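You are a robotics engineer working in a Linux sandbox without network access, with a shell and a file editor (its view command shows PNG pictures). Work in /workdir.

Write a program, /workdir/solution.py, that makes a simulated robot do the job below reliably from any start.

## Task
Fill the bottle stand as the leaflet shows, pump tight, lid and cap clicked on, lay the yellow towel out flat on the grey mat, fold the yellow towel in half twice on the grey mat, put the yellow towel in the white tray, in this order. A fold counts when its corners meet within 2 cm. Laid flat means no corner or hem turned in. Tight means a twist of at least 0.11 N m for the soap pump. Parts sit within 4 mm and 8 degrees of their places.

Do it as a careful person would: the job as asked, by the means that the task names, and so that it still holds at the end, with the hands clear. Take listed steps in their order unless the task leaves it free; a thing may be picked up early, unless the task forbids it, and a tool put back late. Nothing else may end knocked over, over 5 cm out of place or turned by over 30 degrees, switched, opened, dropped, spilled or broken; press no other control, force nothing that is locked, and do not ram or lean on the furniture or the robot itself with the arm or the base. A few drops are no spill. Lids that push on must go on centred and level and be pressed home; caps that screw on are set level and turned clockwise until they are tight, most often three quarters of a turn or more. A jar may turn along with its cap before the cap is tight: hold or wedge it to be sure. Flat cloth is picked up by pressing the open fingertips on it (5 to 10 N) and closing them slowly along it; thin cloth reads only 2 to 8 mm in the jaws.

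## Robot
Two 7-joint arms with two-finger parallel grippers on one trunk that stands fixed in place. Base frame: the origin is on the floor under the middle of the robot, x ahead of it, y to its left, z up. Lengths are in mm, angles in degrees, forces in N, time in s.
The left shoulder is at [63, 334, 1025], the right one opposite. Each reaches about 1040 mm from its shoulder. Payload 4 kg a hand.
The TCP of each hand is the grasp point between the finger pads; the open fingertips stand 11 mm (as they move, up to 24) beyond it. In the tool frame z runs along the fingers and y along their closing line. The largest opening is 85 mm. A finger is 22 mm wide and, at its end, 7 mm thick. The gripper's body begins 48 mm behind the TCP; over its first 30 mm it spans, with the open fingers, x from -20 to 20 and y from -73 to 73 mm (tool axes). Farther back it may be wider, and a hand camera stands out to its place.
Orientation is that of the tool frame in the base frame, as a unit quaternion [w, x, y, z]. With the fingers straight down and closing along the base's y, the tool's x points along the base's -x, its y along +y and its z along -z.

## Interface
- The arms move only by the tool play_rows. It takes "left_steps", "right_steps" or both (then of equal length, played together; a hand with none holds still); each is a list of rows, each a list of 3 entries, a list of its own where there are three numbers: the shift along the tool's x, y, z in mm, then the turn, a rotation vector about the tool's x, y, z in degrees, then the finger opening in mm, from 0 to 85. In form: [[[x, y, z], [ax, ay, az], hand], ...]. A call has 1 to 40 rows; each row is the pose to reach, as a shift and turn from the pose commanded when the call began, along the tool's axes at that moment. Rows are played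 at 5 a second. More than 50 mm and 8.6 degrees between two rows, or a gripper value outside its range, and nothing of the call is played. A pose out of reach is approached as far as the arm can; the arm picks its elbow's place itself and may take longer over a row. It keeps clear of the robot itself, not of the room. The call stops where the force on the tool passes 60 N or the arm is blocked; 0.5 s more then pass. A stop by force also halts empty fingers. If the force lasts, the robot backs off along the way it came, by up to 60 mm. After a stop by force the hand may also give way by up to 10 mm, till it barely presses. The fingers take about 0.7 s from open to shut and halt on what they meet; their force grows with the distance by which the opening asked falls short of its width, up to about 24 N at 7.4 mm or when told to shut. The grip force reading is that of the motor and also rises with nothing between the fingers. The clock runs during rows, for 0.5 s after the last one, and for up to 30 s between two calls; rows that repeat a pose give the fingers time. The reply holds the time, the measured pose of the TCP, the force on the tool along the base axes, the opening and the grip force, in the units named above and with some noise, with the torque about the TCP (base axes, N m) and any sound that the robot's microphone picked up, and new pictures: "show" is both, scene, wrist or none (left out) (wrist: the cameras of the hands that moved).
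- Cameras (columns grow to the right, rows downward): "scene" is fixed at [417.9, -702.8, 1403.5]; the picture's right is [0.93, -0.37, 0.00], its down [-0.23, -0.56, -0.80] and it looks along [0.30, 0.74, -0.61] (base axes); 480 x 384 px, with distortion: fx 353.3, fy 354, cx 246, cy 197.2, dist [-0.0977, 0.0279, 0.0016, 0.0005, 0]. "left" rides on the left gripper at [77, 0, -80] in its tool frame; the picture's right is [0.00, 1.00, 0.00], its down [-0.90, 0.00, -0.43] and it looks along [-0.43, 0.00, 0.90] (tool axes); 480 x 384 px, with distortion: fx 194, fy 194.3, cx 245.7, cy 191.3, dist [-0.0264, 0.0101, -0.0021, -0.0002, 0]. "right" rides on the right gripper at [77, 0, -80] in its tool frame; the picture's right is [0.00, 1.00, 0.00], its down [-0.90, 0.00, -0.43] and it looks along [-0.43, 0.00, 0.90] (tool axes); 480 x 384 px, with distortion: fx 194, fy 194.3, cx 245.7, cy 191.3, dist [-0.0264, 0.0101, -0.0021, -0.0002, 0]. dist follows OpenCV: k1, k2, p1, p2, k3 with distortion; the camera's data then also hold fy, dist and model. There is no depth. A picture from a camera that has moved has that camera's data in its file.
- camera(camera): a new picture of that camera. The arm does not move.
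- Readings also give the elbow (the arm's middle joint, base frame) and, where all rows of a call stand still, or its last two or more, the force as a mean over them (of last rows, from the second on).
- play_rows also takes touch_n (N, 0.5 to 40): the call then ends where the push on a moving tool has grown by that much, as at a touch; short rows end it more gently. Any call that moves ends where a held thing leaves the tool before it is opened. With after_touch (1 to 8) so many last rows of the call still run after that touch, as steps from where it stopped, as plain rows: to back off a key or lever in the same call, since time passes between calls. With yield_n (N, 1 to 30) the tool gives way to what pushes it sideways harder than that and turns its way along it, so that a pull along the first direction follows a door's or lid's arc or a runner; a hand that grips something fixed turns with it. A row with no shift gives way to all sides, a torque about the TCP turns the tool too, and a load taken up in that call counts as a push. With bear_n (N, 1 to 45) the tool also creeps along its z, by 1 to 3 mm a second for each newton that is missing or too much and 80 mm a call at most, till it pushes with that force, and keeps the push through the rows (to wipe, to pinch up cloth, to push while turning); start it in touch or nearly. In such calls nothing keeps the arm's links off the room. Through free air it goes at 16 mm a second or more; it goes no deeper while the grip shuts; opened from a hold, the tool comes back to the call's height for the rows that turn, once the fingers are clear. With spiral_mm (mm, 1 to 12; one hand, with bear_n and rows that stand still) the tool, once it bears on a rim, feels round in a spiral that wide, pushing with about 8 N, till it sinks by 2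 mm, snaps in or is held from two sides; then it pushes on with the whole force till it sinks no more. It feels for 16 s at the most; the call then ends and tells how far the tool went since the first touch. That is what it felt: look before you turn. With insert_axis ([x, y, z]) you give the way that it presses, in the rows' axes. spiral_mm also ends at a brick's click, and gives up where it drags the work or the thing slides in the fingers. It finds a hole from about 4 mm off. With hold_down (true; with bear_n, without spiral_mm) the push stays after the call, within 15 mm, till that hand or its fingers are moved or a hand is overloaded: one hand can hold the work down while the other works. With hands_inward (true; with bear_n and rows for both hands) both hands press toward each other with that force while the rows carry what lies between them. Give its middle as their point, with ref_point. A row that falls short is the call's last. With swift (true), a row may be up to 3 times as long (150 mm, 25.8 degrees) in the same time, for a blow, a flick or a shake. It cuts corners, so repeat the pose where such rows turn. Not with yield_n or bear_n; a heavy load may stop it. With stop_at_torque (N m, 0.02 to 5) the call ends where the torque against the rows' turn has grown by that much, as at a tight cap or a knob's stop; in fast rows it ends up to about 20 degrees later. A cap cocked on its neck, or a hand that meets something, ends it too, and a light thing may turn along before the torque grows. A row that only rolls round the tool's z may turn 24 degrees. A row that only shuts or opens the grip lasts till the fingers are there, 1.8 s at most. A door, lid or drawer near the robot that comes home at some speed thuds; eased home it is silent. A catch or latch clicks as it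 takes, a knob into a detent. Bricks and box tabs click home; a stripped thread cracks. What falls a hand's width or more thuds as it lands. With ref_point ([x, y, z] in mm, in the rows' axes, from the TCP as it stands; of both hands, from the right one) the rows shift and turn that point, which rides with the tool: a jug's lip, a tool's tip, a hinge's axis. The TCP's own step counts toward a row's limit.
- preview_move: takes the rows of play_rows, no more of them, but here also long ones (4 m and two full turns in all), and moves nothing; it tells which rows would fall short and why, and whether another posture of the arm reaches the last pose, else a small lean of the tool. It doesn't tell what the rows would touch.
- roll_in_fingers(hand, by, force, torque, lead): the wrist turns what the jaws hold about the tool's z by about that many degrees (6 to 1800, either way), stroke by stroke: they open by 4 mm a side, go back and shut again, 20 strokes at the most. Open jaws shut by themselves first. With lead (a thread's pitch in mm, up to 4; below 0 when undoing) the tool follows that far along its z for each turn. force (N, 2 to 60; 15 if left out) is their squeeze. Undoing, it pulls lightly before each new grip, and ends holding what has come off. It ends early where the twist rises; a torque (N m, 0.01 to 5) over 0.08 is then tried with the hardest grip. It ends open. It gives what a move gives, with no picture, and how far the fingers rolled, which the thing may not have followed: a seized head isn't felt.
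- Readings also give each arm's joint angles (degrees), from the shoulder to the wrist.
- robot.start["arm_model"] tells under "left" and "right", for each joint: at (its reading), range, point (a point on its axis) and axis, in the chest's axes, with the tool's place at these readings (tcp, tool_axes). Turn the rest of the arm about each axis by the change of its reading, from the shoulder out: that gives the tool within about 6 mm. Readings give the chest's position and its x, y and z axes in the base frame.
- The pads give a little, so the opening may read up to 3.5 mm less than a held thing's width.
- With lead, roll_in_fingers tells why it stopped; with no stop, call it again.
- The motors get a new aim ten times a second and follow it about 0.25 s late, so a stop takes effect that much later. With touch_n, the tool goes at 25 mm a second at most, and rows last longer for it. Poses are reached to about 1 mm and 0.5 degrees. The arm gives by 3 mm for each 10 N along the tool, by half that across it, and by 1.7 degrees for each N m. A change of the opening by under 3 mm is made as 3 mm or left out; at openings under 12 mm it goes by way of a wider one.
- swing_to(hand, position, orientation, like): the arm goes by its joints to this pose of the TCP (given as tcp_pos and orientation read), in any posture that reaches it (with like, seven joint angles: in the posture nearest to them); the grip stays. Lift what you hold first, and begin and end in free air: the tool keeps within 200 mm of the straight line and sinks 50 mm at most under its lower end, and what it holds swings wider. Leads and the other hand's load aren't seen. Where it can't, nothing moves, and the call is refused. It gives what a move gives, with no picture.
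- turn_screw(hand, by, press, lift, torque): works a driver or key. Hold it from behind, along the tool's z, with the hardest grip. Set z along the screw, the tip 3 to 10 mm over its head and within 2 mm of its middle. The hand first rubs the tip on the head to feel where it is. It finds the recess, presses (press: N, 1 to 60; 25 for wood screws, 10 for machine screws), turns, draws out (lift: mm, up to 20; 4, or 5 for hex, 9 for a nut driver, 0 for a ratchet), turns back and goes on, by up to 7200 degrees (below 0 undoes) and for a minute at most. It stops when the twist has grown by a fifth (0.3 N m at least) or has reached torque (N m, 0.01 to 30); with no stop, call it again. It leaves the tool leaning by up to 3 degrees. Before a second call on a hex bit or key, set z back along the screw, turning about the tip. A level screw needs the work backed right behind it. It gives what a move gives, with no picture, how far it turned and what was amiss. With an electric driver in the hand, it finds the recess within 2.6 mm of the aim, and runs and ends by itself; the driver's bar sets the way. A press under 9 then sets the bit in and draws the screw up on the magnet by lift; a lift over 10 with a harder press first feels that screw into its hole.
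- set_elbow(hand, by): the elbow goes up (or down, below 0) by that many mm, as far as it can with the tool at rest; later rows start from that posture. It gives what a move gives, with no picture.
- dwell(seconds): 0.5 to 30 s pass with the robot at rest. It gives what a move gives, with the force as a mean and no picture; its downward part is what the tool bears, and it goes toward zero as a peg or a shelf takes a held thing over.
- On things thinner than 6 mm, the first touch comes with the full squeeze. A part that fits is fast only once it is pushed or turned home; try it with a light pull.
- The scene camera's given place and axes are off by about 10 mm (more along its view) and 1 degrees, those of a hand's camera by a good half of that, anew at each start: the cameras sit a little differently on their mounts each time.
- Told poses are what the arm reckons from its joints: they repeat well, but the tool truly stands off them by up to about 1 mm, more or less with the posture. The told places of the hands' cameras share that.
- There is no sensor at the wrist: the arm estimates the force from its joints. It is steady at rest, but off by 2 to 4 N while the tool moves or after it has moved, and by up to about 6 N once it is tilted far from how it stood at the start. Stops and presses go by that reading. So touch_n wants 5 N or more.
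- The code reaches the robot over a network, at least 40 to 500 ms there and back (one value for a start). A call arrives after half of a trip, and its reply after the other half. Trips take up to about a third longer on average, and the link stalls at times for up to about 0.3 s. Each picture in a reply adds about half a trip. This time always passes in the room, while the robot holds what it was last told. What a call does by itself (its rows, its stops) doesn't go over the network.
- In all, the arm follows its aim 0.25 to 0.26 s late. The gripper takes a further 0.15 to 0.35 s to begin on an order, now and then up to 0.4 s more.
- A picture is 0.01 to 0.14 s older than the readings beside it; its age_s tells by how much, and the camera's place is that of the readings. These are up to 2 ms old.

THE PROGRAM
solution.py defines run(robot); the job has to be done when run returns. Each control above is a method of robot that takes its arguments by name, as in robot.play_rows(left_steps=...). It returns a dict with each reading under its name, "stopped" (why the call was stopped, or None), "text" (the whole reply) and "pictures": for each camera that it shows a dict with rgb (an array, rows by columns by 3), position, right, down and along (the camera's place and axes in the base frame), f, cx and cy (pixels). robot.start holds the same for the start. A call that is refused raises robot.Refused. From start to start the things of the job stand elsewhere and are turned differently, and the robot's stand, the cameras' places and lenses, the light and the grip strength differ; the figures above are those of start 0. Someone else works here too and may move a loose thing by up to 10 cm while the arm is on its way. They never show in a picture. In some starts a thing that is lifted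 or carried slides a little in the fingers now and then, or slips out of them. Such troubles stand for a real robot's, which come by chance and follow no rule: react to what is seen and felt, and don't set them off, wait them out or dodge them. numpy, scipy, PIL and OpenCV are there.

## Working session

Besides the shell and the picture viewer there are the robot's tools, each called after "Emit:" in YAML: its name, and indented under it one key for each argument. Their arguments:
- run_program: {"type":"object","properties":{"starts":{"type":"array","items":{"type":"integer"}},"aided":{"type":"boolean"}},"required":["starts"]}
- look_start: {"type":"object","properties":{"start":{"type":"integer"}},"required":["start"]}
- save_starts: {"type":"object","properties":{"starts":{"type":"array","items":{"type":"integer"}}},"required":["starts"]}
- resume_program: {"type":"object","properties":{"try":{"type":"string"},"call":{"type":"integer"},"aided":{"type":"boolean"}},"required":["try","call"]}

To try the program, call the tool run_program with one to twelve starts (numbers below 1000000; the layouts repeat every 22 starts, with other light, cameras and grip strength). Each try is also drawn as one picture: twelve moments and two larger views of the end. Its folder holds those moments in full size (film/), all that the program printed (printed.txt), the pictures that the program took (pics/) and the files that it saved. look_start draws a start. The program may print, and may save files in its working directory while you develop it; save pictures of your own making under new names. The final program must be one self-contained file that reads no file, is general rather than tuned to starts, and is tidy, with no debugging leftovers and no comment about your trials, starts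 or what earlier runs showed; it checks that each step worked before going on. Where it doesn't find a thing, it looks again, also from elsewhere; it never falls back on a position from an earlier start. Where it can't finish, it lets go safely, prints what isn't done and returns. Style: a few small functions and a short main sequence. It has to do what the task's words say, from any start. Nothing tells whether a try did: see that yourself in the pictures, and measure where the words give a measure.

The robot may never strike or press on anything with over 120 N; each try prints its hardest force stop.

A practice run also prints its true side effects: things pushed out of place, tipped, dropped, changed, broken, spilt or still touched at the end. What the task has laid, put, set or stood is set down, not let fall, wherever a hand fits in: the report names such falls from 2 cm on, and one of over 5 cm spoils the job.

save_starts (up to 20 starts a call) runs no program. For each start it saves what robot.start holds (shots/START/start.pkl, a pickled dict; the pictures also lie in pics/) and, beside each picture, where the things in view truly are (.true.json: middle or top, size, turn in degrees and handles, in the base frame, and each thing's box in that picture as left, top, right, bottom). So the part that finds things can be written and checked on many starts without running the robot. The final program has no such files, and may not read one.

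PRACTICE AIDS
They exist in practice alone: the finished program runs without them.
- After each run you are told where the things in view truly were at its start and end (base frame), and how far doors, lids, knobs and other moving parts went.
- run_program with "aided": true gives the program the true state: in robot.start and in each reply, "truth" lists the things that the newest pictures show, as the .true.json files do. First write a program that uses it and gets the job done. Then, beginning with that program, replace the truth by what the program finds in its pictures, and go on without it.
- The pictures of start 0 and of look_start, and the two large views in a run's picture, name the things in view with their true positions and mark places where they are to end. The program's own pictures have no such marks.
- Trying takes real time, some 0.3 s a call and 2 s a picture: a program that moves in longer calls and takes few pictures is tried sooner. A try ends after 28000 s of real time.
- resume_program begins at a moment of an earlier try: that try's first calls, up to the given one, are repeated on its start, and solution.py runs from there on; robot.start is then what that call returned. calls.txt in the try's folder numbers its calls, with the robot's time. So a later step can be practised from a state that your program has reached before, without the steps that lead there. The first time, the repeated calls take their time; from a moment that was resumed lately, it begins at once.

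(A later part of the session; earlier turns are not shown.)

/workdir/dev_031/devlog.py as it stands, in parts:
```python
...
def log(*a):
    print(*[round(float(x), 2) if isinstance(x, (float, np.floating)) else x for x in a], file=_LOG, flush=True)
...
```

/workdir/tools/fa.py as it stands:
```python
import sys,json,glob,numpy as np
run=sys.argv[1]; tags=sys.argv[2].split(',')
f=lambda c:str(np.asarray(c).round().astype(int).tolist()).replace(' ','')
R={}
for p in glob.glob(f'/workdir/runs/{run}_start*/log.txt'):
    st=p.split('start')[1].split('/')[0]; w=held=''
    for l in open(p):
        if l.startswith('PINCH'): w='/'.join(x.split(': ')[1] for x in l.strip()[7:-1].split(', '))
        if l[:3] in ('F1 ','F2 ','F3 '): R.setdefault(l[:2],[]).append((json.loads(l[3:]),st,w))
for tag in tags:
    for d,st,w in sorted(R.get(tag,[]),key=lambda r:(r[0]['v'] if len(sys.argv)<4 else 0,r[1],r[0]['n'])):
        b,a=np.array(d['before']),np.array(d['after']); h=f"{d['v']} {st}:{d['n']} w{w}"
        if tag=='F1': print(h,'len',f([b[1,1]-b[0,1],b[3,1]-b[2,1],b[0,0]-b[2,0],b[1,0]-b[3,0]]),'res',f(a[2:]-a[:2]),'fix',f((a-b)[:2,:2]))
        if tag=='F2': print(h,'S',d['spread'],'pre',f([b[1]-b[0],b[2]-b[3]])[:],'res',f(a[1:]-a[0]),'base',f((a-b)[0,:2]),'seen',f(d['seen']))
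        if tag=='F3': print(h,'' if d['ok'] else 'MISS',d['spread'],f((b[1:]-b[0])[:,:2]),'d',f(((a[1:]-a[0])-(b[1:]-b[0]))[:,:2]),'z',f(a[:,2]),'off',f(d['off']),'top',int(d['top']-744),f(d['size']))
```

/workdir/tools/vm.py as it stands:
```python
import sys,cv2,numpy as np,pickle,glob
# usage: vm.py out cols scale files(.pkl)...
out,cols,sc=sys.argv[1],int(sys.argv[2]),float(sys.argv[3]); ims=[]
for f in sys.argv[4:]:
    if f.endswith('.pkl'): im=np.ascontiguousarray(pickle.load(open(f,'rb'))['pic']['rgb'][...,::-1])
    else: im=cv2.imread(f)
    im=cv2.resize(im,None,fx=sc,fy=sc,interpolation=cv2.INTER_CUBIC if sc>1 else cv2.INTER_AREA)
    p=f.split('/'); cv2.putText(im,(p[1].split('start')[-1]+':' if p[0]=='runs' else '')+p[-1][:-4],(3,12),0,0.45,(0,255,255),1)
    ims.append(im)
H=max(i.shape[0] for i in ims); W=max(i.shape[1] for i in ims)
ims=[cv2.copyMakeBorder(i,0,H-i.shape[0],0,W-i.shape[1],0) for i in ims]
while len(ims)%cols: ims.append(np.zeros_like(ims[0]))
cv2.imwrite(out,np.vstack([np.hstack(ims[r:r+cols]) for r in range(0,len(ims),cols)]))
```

```bash
cd /workdir; python3 tools/fa.py 032 F1,F2,F3; grep -H "TROUBLE\|Traceback\|Error\|^TIME" runs/032_start*/log.txt | cut -c1-200
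```

```text
A 13:99 w5.1/4.9 len [318,309,292,279] res [[8,12,17],[5,10,12]] fix [[0,0],[2,0]]
A 16:99 w4.5/3.8 len [315,311,289,292] res [[17,15,8],[-1,11,20]] fix [[-3,-2],[7,-1]]
D 10:153 w4.0/4.4 len [309,317,292,291] res [[-13,9,21],[-2,3,9]] fix [[-1,-1],[2,1]]
D 16:153 w3.8/2.8 len [311,312,287,283] res [[-12,13,10],[-20,4,12]] fix [[2,0],[4,0]]
D 25:83 w4.8/4.5 len [313,304,290,289] res [[3,13,14],[-7,8,17]] fix [[-4,-3],[7,-2]]
D 3:83 w5.2/3.8 len [312,305,291,291] res [[0,12,14],[-5,7,16]] fix [[-4,-1],[7,-1]]
D 32:164 w4.0/2.9 len [307,312,287,285] res [[-16,10,19],[-19,2,12]] fix [[5,1],[4,0]]
D 35:84 w4.8/5.2 len [309,303,291,285] res [[7,11,16],[17,6,8]] fix [[1,-4],[3,2]]
D 5:99 w4.3/4.9 len [317,309,291,286] res [[8,16,16],[-5,12,9]] fix [[0,0],[4,-2]]
D 54:154 w4.3/3.3 len [315,312,292,295] res [[1,16,19],[-7,13,4]] fix [[-2,0],[9,-1]]
F 10:100 w6.8/4.4 len [313,311,288,290] res [[6,10,13],[-1,8,17]] fix [[0,-2],[8,-1]]
F 13:152 w4.3/4.9 len [309,316,293,282] res [[-7,8,20],[-2,7,16]] fix [[-3,-1],[13,-2]]
F 21:84 w2.7/3.5 len [291,298,313,310] res [[-1,26,15],[-27,18,14]] fix [[-3,-2],[10,-3]]
F 25:154 w4.5/2.8 len [316,308,287,293] res [[3,10,13],[3,4,7]] fix [[-2,2],[5,-1]]
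F 3:136 w3.8/5.2 len [313,313,296,286] res [[-6,15,9],[-23,7,9]] fix [[0,0],[13,-4]]
F 32:110 w4.0/6.1 len [317,310,291,285] res [[5,15,14],[2,10,16]] fix [[0,-2],[5,-2]]
F 54:83 w5.0/5.6 len [311,307,293,288] res [[7,10,16],[11,4,11]] fix [[6,-1],[2,2]]
F 8:101 w4.8/4.3 len [298,290,314,304] res [[7,14,12],[-1,10,6]] fix [[-5,-1],[9,-2]]
C 10:177 w7.7 S 17 pre [[3,-2,9],[9,-13,21]] res [[3,-2,5],[11,-2,9],[-4,6,20]] base [2,-1] seen [[0,10],[0,-145],[-151,-145],[-150,6]]
C 13:176 w8.1 S 19 pre [[7,-3,16],[8,-8,20]] res [[7,-1,6],[15,5,10],[-3,12,18]] base [0,0] seen [[-5,13],[-10,-146],[-155,-146],[-160,6]]
C 16:177 w6.6 S 26 pre [[4,-20,12],[13,-13,10]] res [[4,-18,7],[6,-4,4],[3,8,6]] base [-1,0] seen [[0,3],[3,-152],[-146,-155],[-153,12]]
C 25:178 w7.6 S 15 pre [[4,2,7],[10,2,13]] res [[5,3,5],[15,4,10],[3,4,20]] base [3,-2] seen [[5,5],[4,-148],[-152,-143],[-152,9]]
C 3:160 w7.3 S 33 pre [[7,-24,9],[15,-6,9]] res [[6,-25,6],[8,-2,10],[3,9,12]] base [-2,-1] seen [[4,10],[8,-154],[-138,-157],[-155,4]]
C 32:188 w6.5 S 27 pre [[3,-19,12],[11,-16,19]] res [[4,-18,4],[14,-5,3],[3,9,8]] base [-1,-1] seen [[5,8],[15,-150],[-136,-158],[-156,4]]
C 54:178 w11.2 S 17 pre [[13,-7,4],[16,0,19]] res [[12,-7,2],[17,-2,6],[13,-5,19]] base [-3,-1] seen [[4,6],[-9,-138],[-163,-139],[-164,13]]
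H 13:204 w19.7  [22, 24] [[7,0],[14,5],[-6,15]] d [[-1,-2],[-5,-2],[-9,-6]] z [3,9,14,21] off [1,-5] top 35 [148,137,121,134]
H 25:206 w16.5  [15, 15] [[3,2],[11,7],[-4,7]] d [[-5,-2],[-9,-4],[-10,-2]] z [3,9,14,23] off [-5,-4] top 37 [133,140,121,128]
H 54:206 w19.1  [14, 29] [[11,-8],[14,1],[8,-2]] d [[11,-12],[4,-13],[-3,-8]] z [7,8,11,24] off [-4,-4] top 39 [138,142,126,138]
L 3:188 w17.5  [37, 41] [[3,-23],[4,2],[-4,13]] d [[0,2],[-8,3],[-8,5]] z [3,9,7,5] off [0,-5] top 49 [103,142,145,112]
L 32:216 w16.0  [30, 37] [[0,-18],[11,-5],[-4,12]] d [[-2,-4],[-10,-1],[-11,1]] z [3,10,9,7] off [-3,-3] top 37 [129,148,132,140]
M 10:205 w16.7  [18, 25] [[2,-3],[7,0],[-9,10]] d [[6,-7],[5,-9],[-1,-8]] z [3,7,11,31] off [-9,-4] top 43 [127,133,131,131]
M 16:205 w14.0  [25, 30] [[5,-18],[8,-4],[5,7]] d [[-8,-7],[-10,-9],[-13,-2]] z [4,10,9,12] off [-1,-5] top 36 [129,142,125,138]
slide 10:187 w7.7  [17, 18] [[3,-2],[11,-2],[-4,6]] d [[-1,-1],[-4,2],[-5,4]] z [3,8,13,23] off [-38,132] top 36 [147,151,152,141]
slide 13:186 w8.1  [19, 22] [[7,-1],[16,4],[-3,12]] d [[0,1],[-2,1],[-3,3]] z [3,9,13,21] off [-17,153] top 36 [171,157,146,139]
slide 16:187 w6.6  [26, 25] [[5,-18],[6,-4],[3,8]] d [[0,0],[2,0],[2,-1]] z [3,9,6,10] off [-42,169] top 38 [159,161,154,152]
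slide 25:188 w7.6  [15, 15] [[5,3],[15,4],[3,4]] d [[-2,-1],[-4,3],[-7,3]] z [3,8,13,23] off [-55,136] top 37 [151,145,153,141]
slide 3:170 w7.3  [33, 37] [[5,-25],[8,-2],[3,9]] d [[-2,2],[-4,4],[-7,4]] z [3,9,10,12] off [-38,150] top 38 [153,166,152,152]
slide 32:198 w6.5  [27, 30] [[3,-18],[14,-6],[3,9]] d [[-3,0],[-3,1],[-7,3]] z [4,9,7,11] off [-39,144] top 35 [152,162,155,153]
slide 54:188 w11.2  [17, 14] [[12,-7],[17,-2],[13,-5]] d [[-1,-1],[-3,3],[-5,3]] z [3,6,7,22] off [-45,132] top 42 [163,147,152,142]
runs/032_start18/log.txt:TROUBLE the towel has slipped out of the fingers
runs/032_start18/log.txt:TIME
runs/032_start21/log.txt:TROUBLE the towel does not lie within reach
runs/032_start21/log.txt:TROUBLE the towel does not lie within reach
runs/032_start21/log.txt:TROUBLE the towel does not lie within reach
runs/032_start21/log.txt:TROUBLE the towel does not lie within reach
runs/032_start21/log.txt:TROUBLE the towel does not lie within reach
runs/032_start21/log.txt:TIME
runs/032_start32/log.txt:TROUBLE the fingers missed the towel
runs/032_start35/log.txt:TIME
runs/032_start5/log.txt:TIME
runs/032_start8/log.txt:TIME
```

```bash
cd /workdir && for s in 35 5 8 21 18; do echo "== $s"; grep -E "^(TRIAL|SEEN|PLAN|PINCH|TROUBLE|FLAT|STRETCH|F1)" runs/032_start$s/log.txt | sed -e 's/^F1.*/F1/' -e 's/\[(\([0-9.-]*\), [0-9]*).*//' -e 's/^TRIAL \([0-9]\) \([0-9.]*\).*/TRIAL \1 \2/' -e 's/\.0//g' -e 's/, /,/g' | awk '/^F1/{f=1} f||'$s'==18' | cut -c1-150; done
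```

```text
== 35
F1
TRIAL 2 170.8
SEEN 89 0.51 0.52 [[869,-61],[852,-56],[827,259],[834,248]] 
PLAN lay 2.28 0.29 [[875,-63],[841,255]] [('right',-129,False,[818,-56,776]),('left',51,False,[821,215,775])]
PINCH {'right': 6.8,'left': 2.8}
STRETCH 13.9 False [[-0,-4,1],[-1,5,0]] [[0.6,6.1,1.1],[0.3,-5.3,-1.6]]
SEEN 106 0.48 0.49 [[844,-94],[828,-88],[878,90],[855,202]] 
PLAN lay 1.74 09 [[702,77],[697,-101]] [('left',92,True,[584,153,775]),('right',-88,True,[583,8,775])]
PINCH {'left': 6.4,'right': 4.8}
STRETCH 50 True [[-0,2,-0],[-1,-1,-1]] [[-0.6,-2.9,-1.8],[-1.6,2.5,-0.9]]
SEEN 123 0.36 0.37 [[667,-15],[635,2],[734,186],[717,241]] 
PLAN lay 1.72 0.4 [[587,221],[528,8]] [('left',76,True,[584,175,775]),('right',-104,True,[583,-14,775])]
PINCH {'left': 4.8,'right': 5.6}
STRETCH 50 True [[-1,18,-1],[-1,-15,-0]] [[-1.1,-2.6,-0.7],[-2.1,1.3,-0.7]]
SEEN 140 0.39 0.40 [[685,-19],[635,-63],[659,184],[648,211]] 
PLAN lay 1.84 0.32 [[715,-29],[730,210]] [('right',-92,True,[810,-27,774]),('left',88,True,[813,185,775])]
PINCH {'right': 5.2,'left': 6}
STRETCH 50 True [[0,-4,1],[1,2,-0]] [[-1.1,3.3,0.3],[-0.6,-0.9,-2.8]]
SEEN 157 0.81 0.84 [[890,-13],[613,-75],[558,236],[823,192]] 
PLAN lay 2.51 0.4 [[557,238],[613,-77]] [('left',100,True,[584,224,775]),('right',-80,True,[583,-63,775])]
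PINCH {'left': 4.4,'right': 4.4}
STRETCH 0 False [[0,1,-0],[-1,-1,1]] [[-0.2,0.1,-0.3],[-1,1.5,-1.8]]
SEEN 174 0.98 11 [[826,-85],[544,-73],[559,236],[848,223]] 
== 5
F1
TRIAL 2 226.9
SEEN 104 0.51 0.53 [[855,-250],[847,-265],[850,50],[845,62]] 
PLAN lay 2.21 0.21 [[863,-259],[851,65]] [('right',-42,False,[822,-238,775]),('left',138,False,[818,39,776])]
PINCH {'right': 7.2,'left': 6.5}
STRETCH 11.69 True [[-1,1,-1],[-2,-0,3]] [[-0.7,3.7,0.9],[-0.5,-2.6,0]]
SEEN 121 0.42 0.43 [[847,-239],[838,-253],[842,44],[840,58]] 
PLAN lay 2.49 0.34 [[734,77],[709,-240]] [('left',86,True,[584,42,775]),('right',-94,True,[584,-244,775])]
PINCH {'left': 6.8,'right': 5.9}
STRETCH 0 False [[2,-1,0],[-0,1,1]] [[-1.7,1.8,1.8],[-1,-0.4,1.3]]
SEEN 137 0.57 0.59 [[640,-257],[664,-281],[719,18],[658,54]] 
PLAN lay 2.32 0.33 [[665,-281],[721,17]] [('right',-100,True,[814,-237,774]),('left',80,True,[811,38,774])]
PINCH {'right': 4.9,'left': 4.3}
STRETCH 13.39 True [[1,-2,1],[-2,1,-1]] [[0.4,1.7,0.4],[-0.2,-1.9,-0.1]]
SEEN 154 0.59 0.62 [[798,-225],[816,-255],[844,49],[570,-44]] 
PLAN lay 1.94 0.2 [[780,57],[571,-44]] [('left',-19,False,[576,-11,775]),('right',-109,False,[576,-191,775])]
PINCH {'left': 4,'right': 5.2}
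STRETCH 50 True [[-1,6,-0],[0,-7,-1]] [[-3.7,-1,2.2],[0.5,2.1,1.8]]
SEEN 171 0.98 11 [[831,-236],[846,54],[532,68],[533,-220]] 
== 8
F1
TRIAL 2 238.7
SEEN 106 0.52 0.53 [[865,200],[848,-93],[850,-83],[859,214]] 
PLAN lay 2.29 0.29 [[854,-98],[870,211]] [('right',-138,False,[819,-50,776]),('left',42,False,[821,211,775])]
PINCH {'right': 7.6,'left': 6}
STRETCH 31.59 True [[-1,2,-0],[-1,-5,-3]] [[-1.1,3.1,0.1],[-0.5,-4.3,-1.2]]
SEEN 123 0.43 0.45 [[855,207],[842,-83],[843,-61],[846,222]] 
PLAN lay 1.88 0.4 [[715,211],[708,-78]] [('left',89,True,[584,210,774]),('right',-91,True,[584,-48,774])]
PINCH {'left': 4.8,'right': 6}
STRETCH 17 False [[1,6,-0],[1,-6,-0]] [[0,-5.7,0.4],[-0.7,0.5,0]]
SEEN 140 0.45 0.47 [[668,213],[616,-77],[668,-65],[690,228]] 
PLAN lay 2.23 0.33 [[669,-64],[690,229]] [('right',-94,True,[811,-52,774]),('left',86,True,[814,213,774])]
PINCH {'right': 4.3,'left': 5.6}
STRETCH 22.3 True [[-0,-5,1],[-0,4,-1]] [[0.8,1.8,-0.3],[-0.8,-3.1,-1.2]]
SEEN 157 0.5 0.50 [[809,212],[722,-17],[845,-56],[829,234]] 
== 21
F1
TRIAL 2 185.2
SEEN 88 0.53 0.54 [[280,-501],[494,-698],[476,-679],[286,-469]] 
PLAN lay 2.1 0.12 [[280,-500],[498,-698]] [('left',-87,False,[314,-487,776]),('right',-42,True,[502,-671,775])]
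PINCH {'left': 3.9,'right': 3.5}
STRETCH 22.96 False [[-7,6,0],[8,-9,1]] [[-0.2,0.9,-0.1],[0.4,-0.8,-0.2]]
SEEN 105 0.48 0.48 [[438,-521],[518,-700],[451,-648],[276,-435]] 
PLAN lay 22 0.27 [[277,-437],[449,-645]] [('left',84,False,[322,-495,776]),('right',-51,True,[493,-663,775])]
PINCH {'left': 5.1,'right': 4.3}
STRETCH 46.27 True [[-3,4,0],[3,-4,0]] [[1.9,0.6,1.2],[-2.1,1.5,0.1]]
SEEN 122 0.98 11 [[463,-284],[688,-471],[490,-709],[270,-521]] 
FLAT [ 4.8 -1.8  0.2 -5.6] -1.65 11
PLAN fold -0.1 -131.59 [('left',-42,8,0,31),('right',-43,0,0,0)]
TROUBLE the towel does not lie within reach
TRIAL 3 295.1
SEEN 135 0.98 11 [[463,-284],[688,-471],[490,-709],[270,-521]] 
FLAT [ 5.6 -0.7 -1.4 -6.2] -1.66 11
PLAN fold -0.12 -131.47 [('left',-41,8,0,31),('right',-43,0,0,0)]
TROUBLE the towel does not lie within reach
TRIAL 4 319.6
SEEN 148 0.98 11 [[463,-284],[688,-471],[490,-709],[270,-521]] 
FLAT [ 6.7 -0.8 -0.4 -5.9] -1.5 11
PLAN fold -0.12 -131.7 [('left',-42,8,0,31),('right',-43,0,0,0)]
TROUBLE the towel does not lie within reach
TRIAL 5 343.4
SEEN 161 0.98 11 [[463,-284],[688,-471],[490,-709],[270,-521]] 
FLAT [ 5.   0.4  1.7 -4.8] 1.33 11
PLAN fold -0.12 -131.57 [('left',-42,8,0,31),('right',-42,0,0,0)]
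TROUBLE the towel does not lie within reach
TRIAL 6 368.6
SEEN 174 0.98 11 [[463,-284],[688,-471],[490,-709],[270,-521]] 
FLAT [ 5.4 -0.8 -0.7 -6.5] -0.63 11
PLAN fold -0.11 -131.47 [('left',-41,8,0,31),('right',-43,0,0,0)]
TROUBLE the towel does not lie within reach
TRIAL 7 391.9
SEEN 187 0.98 11 [[463,-284],[688,-471],[490,-709],[270,-521]] 
== 18
TRIAL 1 52.3
SEEN 25 0.41 0.43 [[424,-835],[402,-918],[593,-803],[414,-684]] 
PLAN drag 1.13 0.4 [[414,-687]] [('right',-46,False,[491,-324,777])]
PINCH {'right': 3.6}
SEEN 36 0.96 0.98 [[288,-494],[486,-707],[697,-477],[486,-276]] 
FLAT [18.4  3.1 -3.6 -0.2] -22.64 0.98
PLAN lay 2.42 0.26 [[291,-496],[486,-710]] [('left',88,False,[316,-490,776]),('right',-47,True,[500,-670,775])]
PINCH {'left': 4.8,'right': 4.3}
STRETCH 27.79 True [[-4,4,1],[4,-4,2]] [[0.3,-1.3,0.1],[1.7,0.6,0.2]]
TROUBLE the towel has slipped out of the fingers
SEEN 57 0.48 0.49 [[612,-534],[485,-685],[715,-492],[711,-414]] 
PLAN drag 0.2 0.4 [[632,-410]] [('right',-11,False,[491,-324,775])]
PINCH {'right': 7.9}
SEEN 69 0.36 0.38 [[464,-360],[437,-520],[457,-573],[561,-356]] 
PLAN drag 0.49 0.4 [[437,-285]] [('right',25,True,[491,-324,775])]
PINCH {'right': 7.6}
SEEN 81 0.35 0.35 [[497,-350],[400,-513],[546,-576],[507,-361]] 
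PLAN drag 0.92 0.4 [[516,-603]] [('right',3,True,[491,-324,775])]
PINCH {'right': 7.6}
SEEN 93 0.45 0.46 [[448,-579],[544,-528],[539,-312],[539,-411]] 
PLAN lay 1.37 0.26 [[446,-309],[361,-521]] [('left',-112,True,[335,-498,775]),('right',-112,True,[479,-649,775])]
PINCH {'left': 6,'right': 6.8}
STRETCH 50 True [[-7,7,-0],[9,-8,-0]] [[3.3,-3.4,-1.6],[-2.3,2.9,-0.2]]
SEEN 110 0.52 0.53 [[557,-678],[523,-560],[351,-411],[393,-438]] 
PLAN lay 1.59 0.24 [[259,-469],[456,-720]] [('left',83,False,[306,-481,776]),('right',-52,True,[511,-681,775])]
PINCH {'left': 7.6,'right': 4.3}
STRETCH 0 False [[-1,-1,1],[-0,0,0]] [[2.5,-0.9,-0.8],[1.5,0.4,-0.3]]
SEEN 127 0.55 0.57 [[571,-689],[553,-594],[327,-411],[431,-403]] 
PLAN lay 1.51 0.23 [[287,-518],[462,-738]] [('left',84,False,[318,-492,776]),('right',-51,True,[497,-668,775])]
PINCH {'left': 7.9,'right': 5.2}
STRETCH 34.44 True [[0,2,0],[2,-1,1]] [[5.4,-4.5,0.5],[-3.2,3.2,0.4]]
SEEN 144 0.49 0.49 [[571,-647],[544,-559],[301,-398],[386,-395]] 
PLAN lay 1.72 0.1 [[538,-557],[386,-397]] [('right',-46,True,[641,-481,775]),('left',89,False,[515,-342,776])]
PINCH {'right': 10,'left': 2.9}
STRETCH 50 True [[1,1,3],[3,1,-0]] [[-1.2,2.7,-0.6],[5.4,-3.6,-0.2]]
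SEEN 161 0.82 0.86 [[507,-691],[670,-467],[484,-335],[259,-513]] 
```

```bash
cd /workdir && python3 - <<'E'
import json,glob,numpy as np
f=lambda c:str(np.asarray(c).round().astype(int).tolist()).replace(' ','')
for run in ('032',):
  for p in sorted(glob.glob(f'runs/{run}_start*/log.txt')):
    M=[];S=[]
    for l in open(p):
        if l.startswith('MARK'): M.append(l.split('] [')[1].replace(' ',''))
        if l.startswith('SHUT'): S.append('/'.join(l.split()[1:4]))
        if l.startswith('PLAN fold'): pl=l[10:].strip()
        if l.startswith('F1 '):
            d=json.loads(l[3:]); b=np.array(d['before']); a=np.array(d['after'])
            print(d['v'],p.split('start')[1].split('/')[0],d['n'],'z0',b[:,2],'pin',f((np.array(d['pinched'])-b)[2:]),*[k[:3]+f(np.array(d[k])[2:]-a[:2]*(1,1,0)) for k in ('carried','opened','after') if k in d], M[-4:],S[-2:])
E
grep -h "PLAN fold" runs/032_start{3,10,16,32}/log.txt
```

```text
F 10 100 z0 [13  3  5  3] pin [[36,1,12],[33,2,11]] car[[-36,9,20],[-42,12,16]] ope[[6,10,20],[0,8,20]] aft[[6,10,20],[-1,8,20]] ['0,0', '-1,0', '-2,-5', '0,-1'] ['3.06/0.25/7.9', '2.72/0.8/4.8']
D 10 153 z0 [4 3 3 4] pin [[34,2,12],[34,-6,21]] car[[-38,12,16],[-37,3,30]] ope[[-13,9,24],[-2,3,12]] aft[[-13,9,24],[-2,3,12]] ['-3,-1', '-3,-2', '1,-2', '1,0'] ['2.43/0.5/4.4', '3.03/0.32/4.4']
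A 13 99 z0 [5 3 6 4] pin [[37,0,11],[32,3,10]] car[[-38,11,20],[-36,13,20]] ope[[-48,21,32],[-39,-8,50]] aft[[8,12,20],[5,10,15]] ['0,-1', '-1,1', '-4,-4', '-1,-3'] ['3.4/0.49/5.7', '2.28/1.03/6.5']
F 13 152 z0 [7 3 4 4] pin [[36,3,12],[33,-4,11]] car[[-35,13,18],[-46,6,20]] ope[[-7,8,23],[-2,7,19]] aft[[-7,8,23],[-2,7,19]] ['0,0', '0,-1', '-3,-1', '-1,0'] ['2.78/0.32/6.5', '3.25/0.81/8.9']
A 16 99 z0 [12  3  3  3] pin [[36,1,17],[32,1,12]] car[[-35,15,25],[-40,15,20]] ope[[-48,42,50],[-50,-4,45]] aft[[17,15,17],[-1,11,23]] ['0,0', '-1,2', '-2,-5', '0,-1'] ['3.23/0.16/4.5', '2.65/0.32/3.8']
D 16 153 z0 [10  3  3  4] pin [[35,2,13],[35,-6,19]] car[[-40,14,19],[-36,6,25]] ope[[-12,13,21],[-20,4,16]] aft[[-12,13,21],[-20,4,16]] ['-2,-1', '1,0', '-1,-1', '-2,0'] ['2.95/0.98/3.8', '2.98/0.07/6.3']
F 21 84 z0 [3 3 9 5] pin [[34,18,9],[35,-4,9]] car[[-36,30,21],[-43,10,16]] ope[[-1,26,18],[-27,18,17]] aft[[-1,26,18],[-27,18,17]] ['4,-1', '1,-2', '2,-3', '-1,0'] ['4.44/0.36/3.1', '2.75/0.01/3.9']
D 25 83 z0 [3 3 3 3] pin [[35,-1,16],[32,3,11]] car[[-32,17,19],[-40,13,17]] ope[[3,13,17],[-7,8,20]] aft[[3,13,17],[-7,8,20]] ['0,-1', '1,0', '-1,0', '-1,-1'] ['2.72/0.33/4.8', '2.79/0.56/5.9']
F 25 154 z0 [ 3  3 13  8] pin [[35,-1,3],[34,-16,32]] car[[-37,11,19],[-43,-2,44]] ope[[3,10,16],[3,4,10]] aft[[3,10,16],[3,4,10]] ['-1,-1', '1,1', '-2,1', '0,-2'] ['3.19/0.49/5.9', '2.67/0.49/3.1']
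D 3 83 z0 [3 3 5 3] pin [[34,0,14],[33,0,12]] car[[-31,16,20],[-38,12,16]] ope[[0,12,17],[-5,7,19]] aft[[0,12,17],[-5,7,19]] ['-1,-2', '1,2', '2,0', '-2,0'] ['3.01/0.49/5.2', '3.13/0.3/4.5']
F 3 136 z0 [3 3 8 4] pin [[34,4,23],[37,-6,22]] car[[-42,17,33],[-49,8,30]] ope[[-6,15,12],[-23,7,12]] aft[[-6,15,12],[-23,7,12]] ['-2,-3', '-1,2', '0,0', '-2,1'] ['3.25/0.08/3.8', '3.3/0.24/5.6']
F 32 110 z0 [6 3 4 3] pin [[36,1,14],[33,3,13]] car[[-38,14,20],[-37,14,15]] ope[[5,15,20],[2,10,19]] aft[[5,15,20],[2,10,19]] ['0,-3', '1,-1', '-2,-4', '-2,-2'] ['2.83/0.65/4.4', '3.48/0.4/6.5']
D 32 164 z0 [3 3 3 4] pin [[36,1,12],[34,-5,20]] car[[-42,12,16],[-37,4,26]] ope[[-16,10,22],[-19,2,16]] aft[[-16,10,22],[-19,2,16]] ['0,-3', '0,-1', '-2,-2', '-1,-1'] ['2.87/0.57/6.8', '3.37/0.08/7.2']
D 35 84 z0 [6 3 4 3] pin [[37,1,18],[32,0,13]] car[[-40,17,22],[-37,8,21]] ope[[7,11,19],[17,6,11]] aft[[7,11,19],[17,6,11]] ['-2,-2', '-2,2', '-3,-2', '0,0'] ['3.38/0.41/6.4', '2.81/0.4/5.2']
D 5 99 z0 [3 8 5 4] pin [[35,1,11],[31,1,15]] car[[-38,12,20],[-38,14,18]] ope[[8,16,19],[-5,12,17]] aft[[8,16,19],[-5,12,17]] ['-2,-1', '0,1', '0,-4', '-1,0'] ['2.99/-0.09/5.9', '3.08/0.41/6.5']
F 54 83 z0 [7 3 4 3] pin [[35,2,11],[34,0,13]] car[[-43,12,20],[-35,7,18]] ope[[7,10,20],[11,4,14]] aft[[7,10,20],[11,4,14]] ['-2,-1', '0,1', '-1,-2', '-2,1'] ['2.39/0.24/5.9', '3.19/0.73/5.9']
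D 54 154 z0 [3 5 3 7] pin [[34,2,12],[37,-5,36]] car[[-37,15,18],[-46,8,43]] ope[[1,16,23],[-7,13,9]] aft[[1,16,23],[-7,13,9]] ['-2,-3', '1,-1', '0,-2', '-4,-2'] ['2.97/0.0/6.9', '3.17/0.48/3.3']
F 8 101 z0 [ 3 12  3  4] pin [[37,1,11],[31,1,13]] car[[-34,13,18],[-42,13,19]] ope[[7,14,15],[-1,10,18]] aft[[7,14,15],[-1,10,18]] ['-1,1', '0,-1', '-2,-1', '0,-3'] ['2.8/0.56/5.6', '3.72/0.0/4.8']
PLAN fold 0.34 -3.25 [('left', 87, 0, 0, 6), ('right', 86, 0, 0, 16)]
PLAN fold 0.31 1.21 [('left', 91, 0, 0, 12), ('right', 92, 0, 0, 22)]
PLAN fold 0.28 -84.11 [('left', 6, 9, 30, 31)]
PLAN fold 0.35 -4.58 [('left', 85, 0, 0, 8), ('right', 84, 0, 0, 12)]
PLAN fold 0.34 -4.19 [('left', 86, 0, 0, 10), ('right', 88, 0, 0, 16)]
PLAN fold 0.29 -88.94 [('left', 2, 9, 30, 27)]
PLAN fold 0.34 -2.53 [('left', 87, 0, 0, 10), ('right', 86, 0, 0, 16)]
PLAN fold 0.31 -3.61 [('left', 86, 0, 0, 14), ('right', 87, 0, 0, 22)]
PLAN fold 0.28 -89.46 [('left', 2, 11, 30, 31)]
PLAN fold 0.33 -0.75 [('left', 89, 0, 0, 8), ('right', 88, 0, 0, 18)]
PLAN fold 0.32 -2.99 [('left', 87, 0, 0, 10), ('right', 89, 0, 0, 20)]
PLAN fold 0.29 -88.62 [('left', 2, 9, 30, 27)]
```

```bash
cd /workdir && grep -h "^F1" runs/032_start{3,16,32,10}/log.txt | grep -o '"pics": [^]]*]'; python3 - <<'E'
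import json,glob,subprocess
fs=[]
for s in (3,16,32,10):
    for l in open(f'runs/032_start{s}/log.txt'):
        if l.startswith('F1 '):
            d=json.loads(l[3:]); fs+=[glob.glob(f'runs/032_start{s}/v/{n:03d}_*.pkl')[0] for n in d['pics']]
subprocess.run(['python3','tools/vm.py','viz/a.png','4','0.9',*fs])
E
```

```text
"pics": [80, 83]
"pics": [133, 136]
"pics": [96, 99]
"pics": [150, 153]
"pics": [107, 110]
"pics": [161, 164]
"pics": [97, 100]
"pics": [150, 153]
```

View /workdir/viz/a.png

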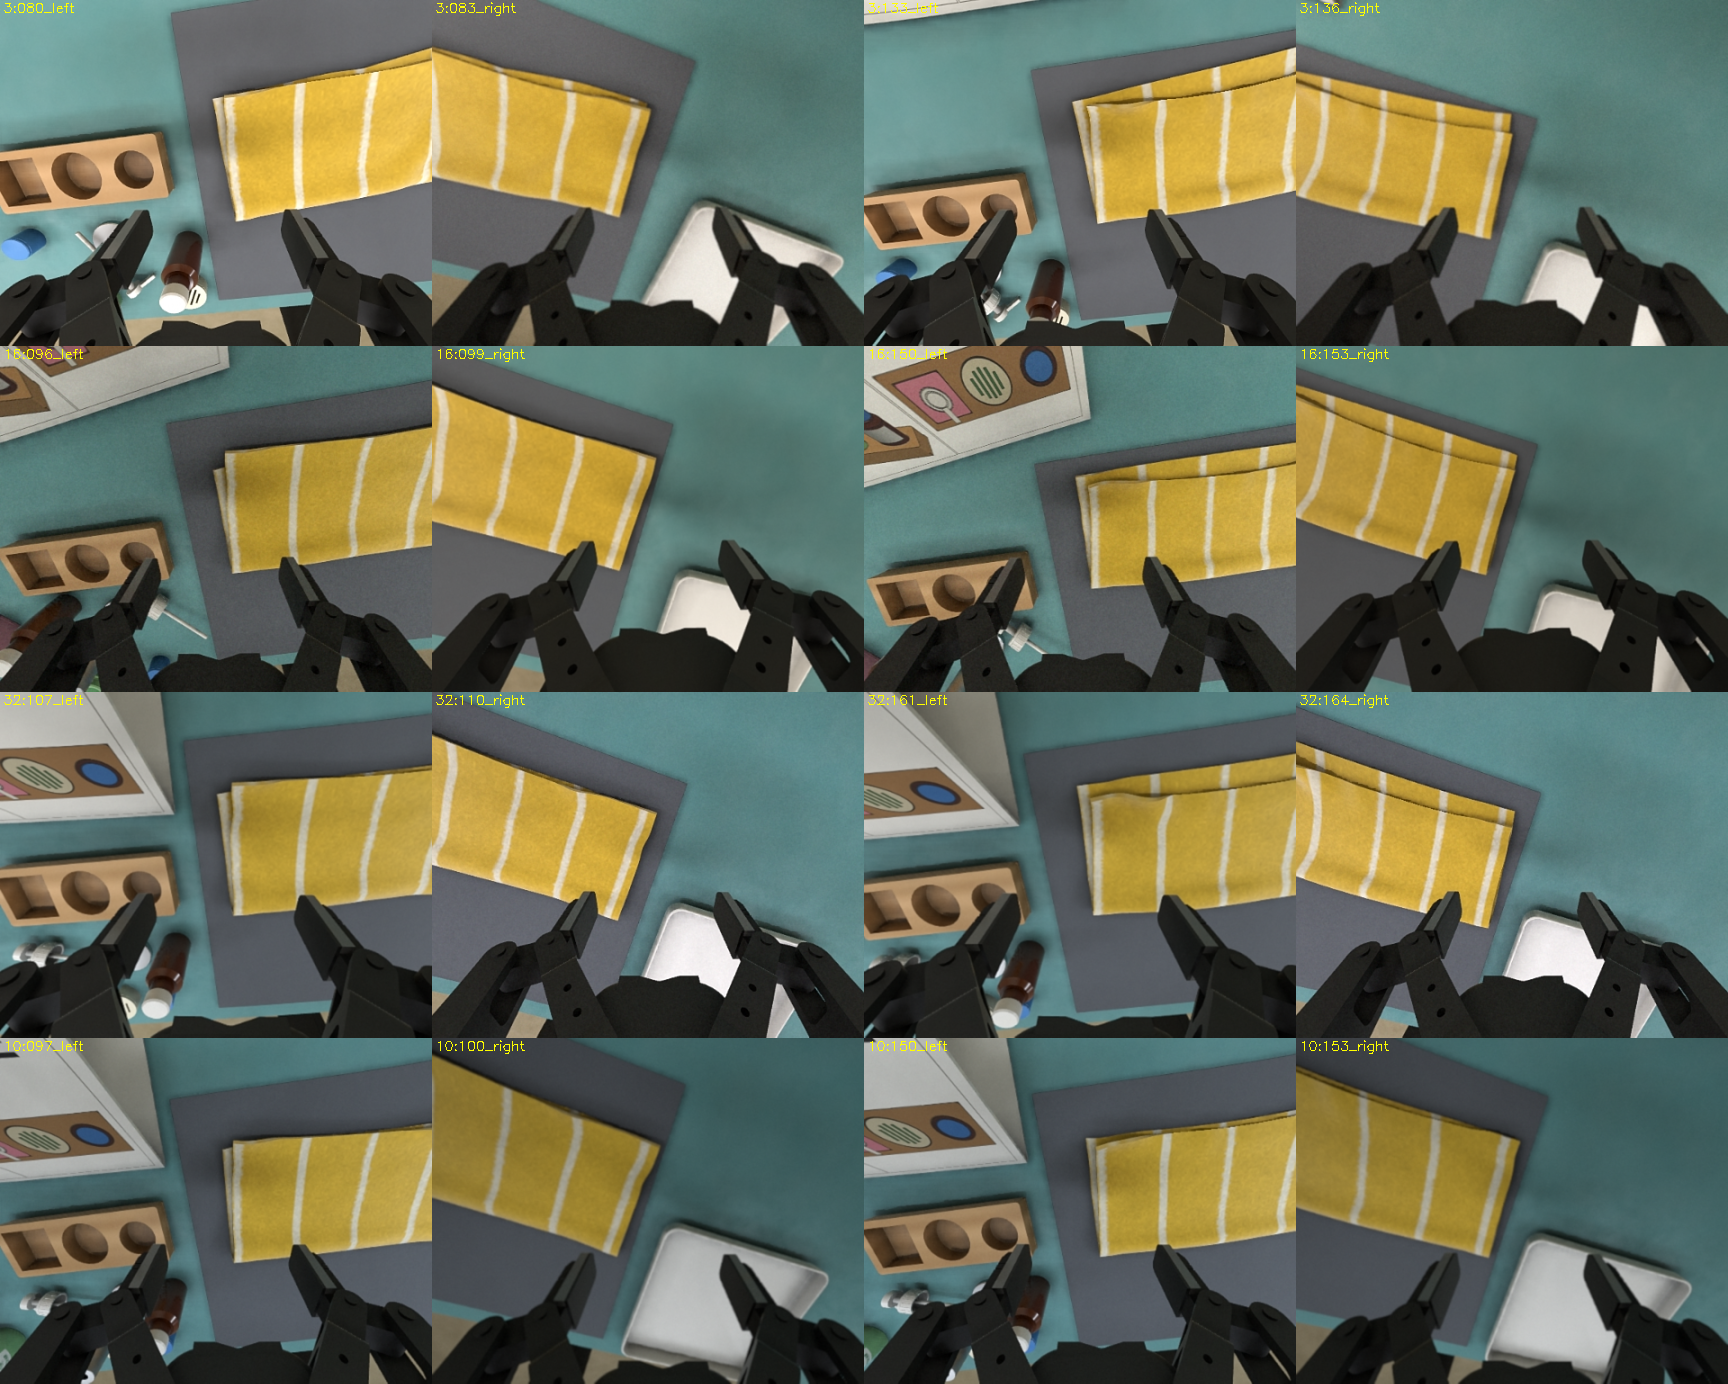

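```bash
cd /workdir && grep -n -A22 "def nudge" dev_029/m_towel.py; for r in 027 028 029; do grep -h -o "^[A-Z][A-Z0-9]* " runs/${r}_start*/log.txt | sort | uniq -c | tr '\n' ' '; echo; done; python3 - <<'E'
import json,glob,numpy as np
f=lambda c:str(np.asarray(c).round().astype(int).tolist()).replace(' ','')
for run in ('027','028','029'):
  for p in sorted(glob.glob(f'runs/{run}_start*/log.txt')):
    for l in open(p):
        if l.startswith(('F4 ','N ','FN ','NUDGE {')) or (l.startswith('F3 ') and 'nudge' in l):
            d=json.loads(l[l.index('{'):]); b=np.array(d['before']); a=np.array(d['after'])
            print(run,p.split('start')[1].split('/')[0],d['n'],d.get('v'),f(b[1:]-b[0]),'->',f(a[1:]-a[0]))
E
```

```text
494:    def nudge(self, quarter, way, along):
495-        """Pushes the layers' edges flush, that way, beside the towel's own corners."""
496-        edge, opening = frame(quarter[0] + (K['inset'] + K['wide'] / 2) * along, heading(way)), K['wide']
497-        depth, aside, _ = edge.local(self.cloth.ring).T
498-        start = at_height(edge.at(depth[abs(aside) < opening / 2 + 14].min() - 18, 0), self.top + 1.5)
499-        plans = []
500-        for hand, side in product(self.rig.hands, (0, 180) if opening else (0, 90, 180, -90)):
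501-            pinch = pinch_at(hand, start, heading(way) + side, opening)
502-            plans.append({hand: (pinch, [(tips_at(start + run * way, hand.within_reach(start + run * way + 30 * UP, pinch.axes), opening),
503-                                         hand.within_reach(start + run * way + 30 * UP, pinch.axes)) for run in (0, K['push'] + 7)])})
504-        (hand, (pinch, poses)), = max(plans, key=lambda plan: self.rate(plan) + 0.02 * sum(norm(h.p - start) < 400 for h in plan)).items()
505-        self.stow(self.rig.other(hand))
506-        (p, R), (q, S) = poses
507-        self.rig.fly(hand, p + 45 * UP, R, opening, min(hand.p[2], self.top + 170))
508-        if self.rig.feel(hand, p) > 4:
509-            log('NUDGE blocked')
510-        else:
511-            self.rig.follow({hand: [(q, S, None)] * 4 + [(q - 12 * way, S, None)]}, step=8)
512-        log('NUDGE', hand.name, round(heading(R[:, 0]) - heading(way)), round(angle_between(R[:, 2], -UP)), hand.read('ft_force'))
513-        self.rig.go(hand, hand.p + 50 * UP)
514-
515-    def note(self, cloth):
516-        pass
     12 F1       12 F2       12 F3       13 FLAT       56 HELD       86 MARK       22 MAT       87 PHASE       53 PINCH       53 PLAN        6 REFUSED       65 SEEN        4 STRETCH       22 TOUCH       12 TRIAL        1 TROUBLE  
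     11 F1       10 F2       37 F3       11 FLAT       53 HELD       85 MARK       22 MAT       30 NUDGE       77 PHASE       52 PINCH       71 PLAN        4 REFUSED      103 SEEN        9 STRETCH       22 TOUCH       13 TRIAL       20 TROUBLE  
     12 F1       12 F2       43 F3       13 FLAT       65 HELD       74 MARK       22 MAT       21 NUDGE       89 PHASE       65 PINCH       65 PLAN        3 REFUSED       97 SEEN       82 SHUT        5 STRETCH       22 TOUCH       12 TRIAL        5 TROUBLE  
```

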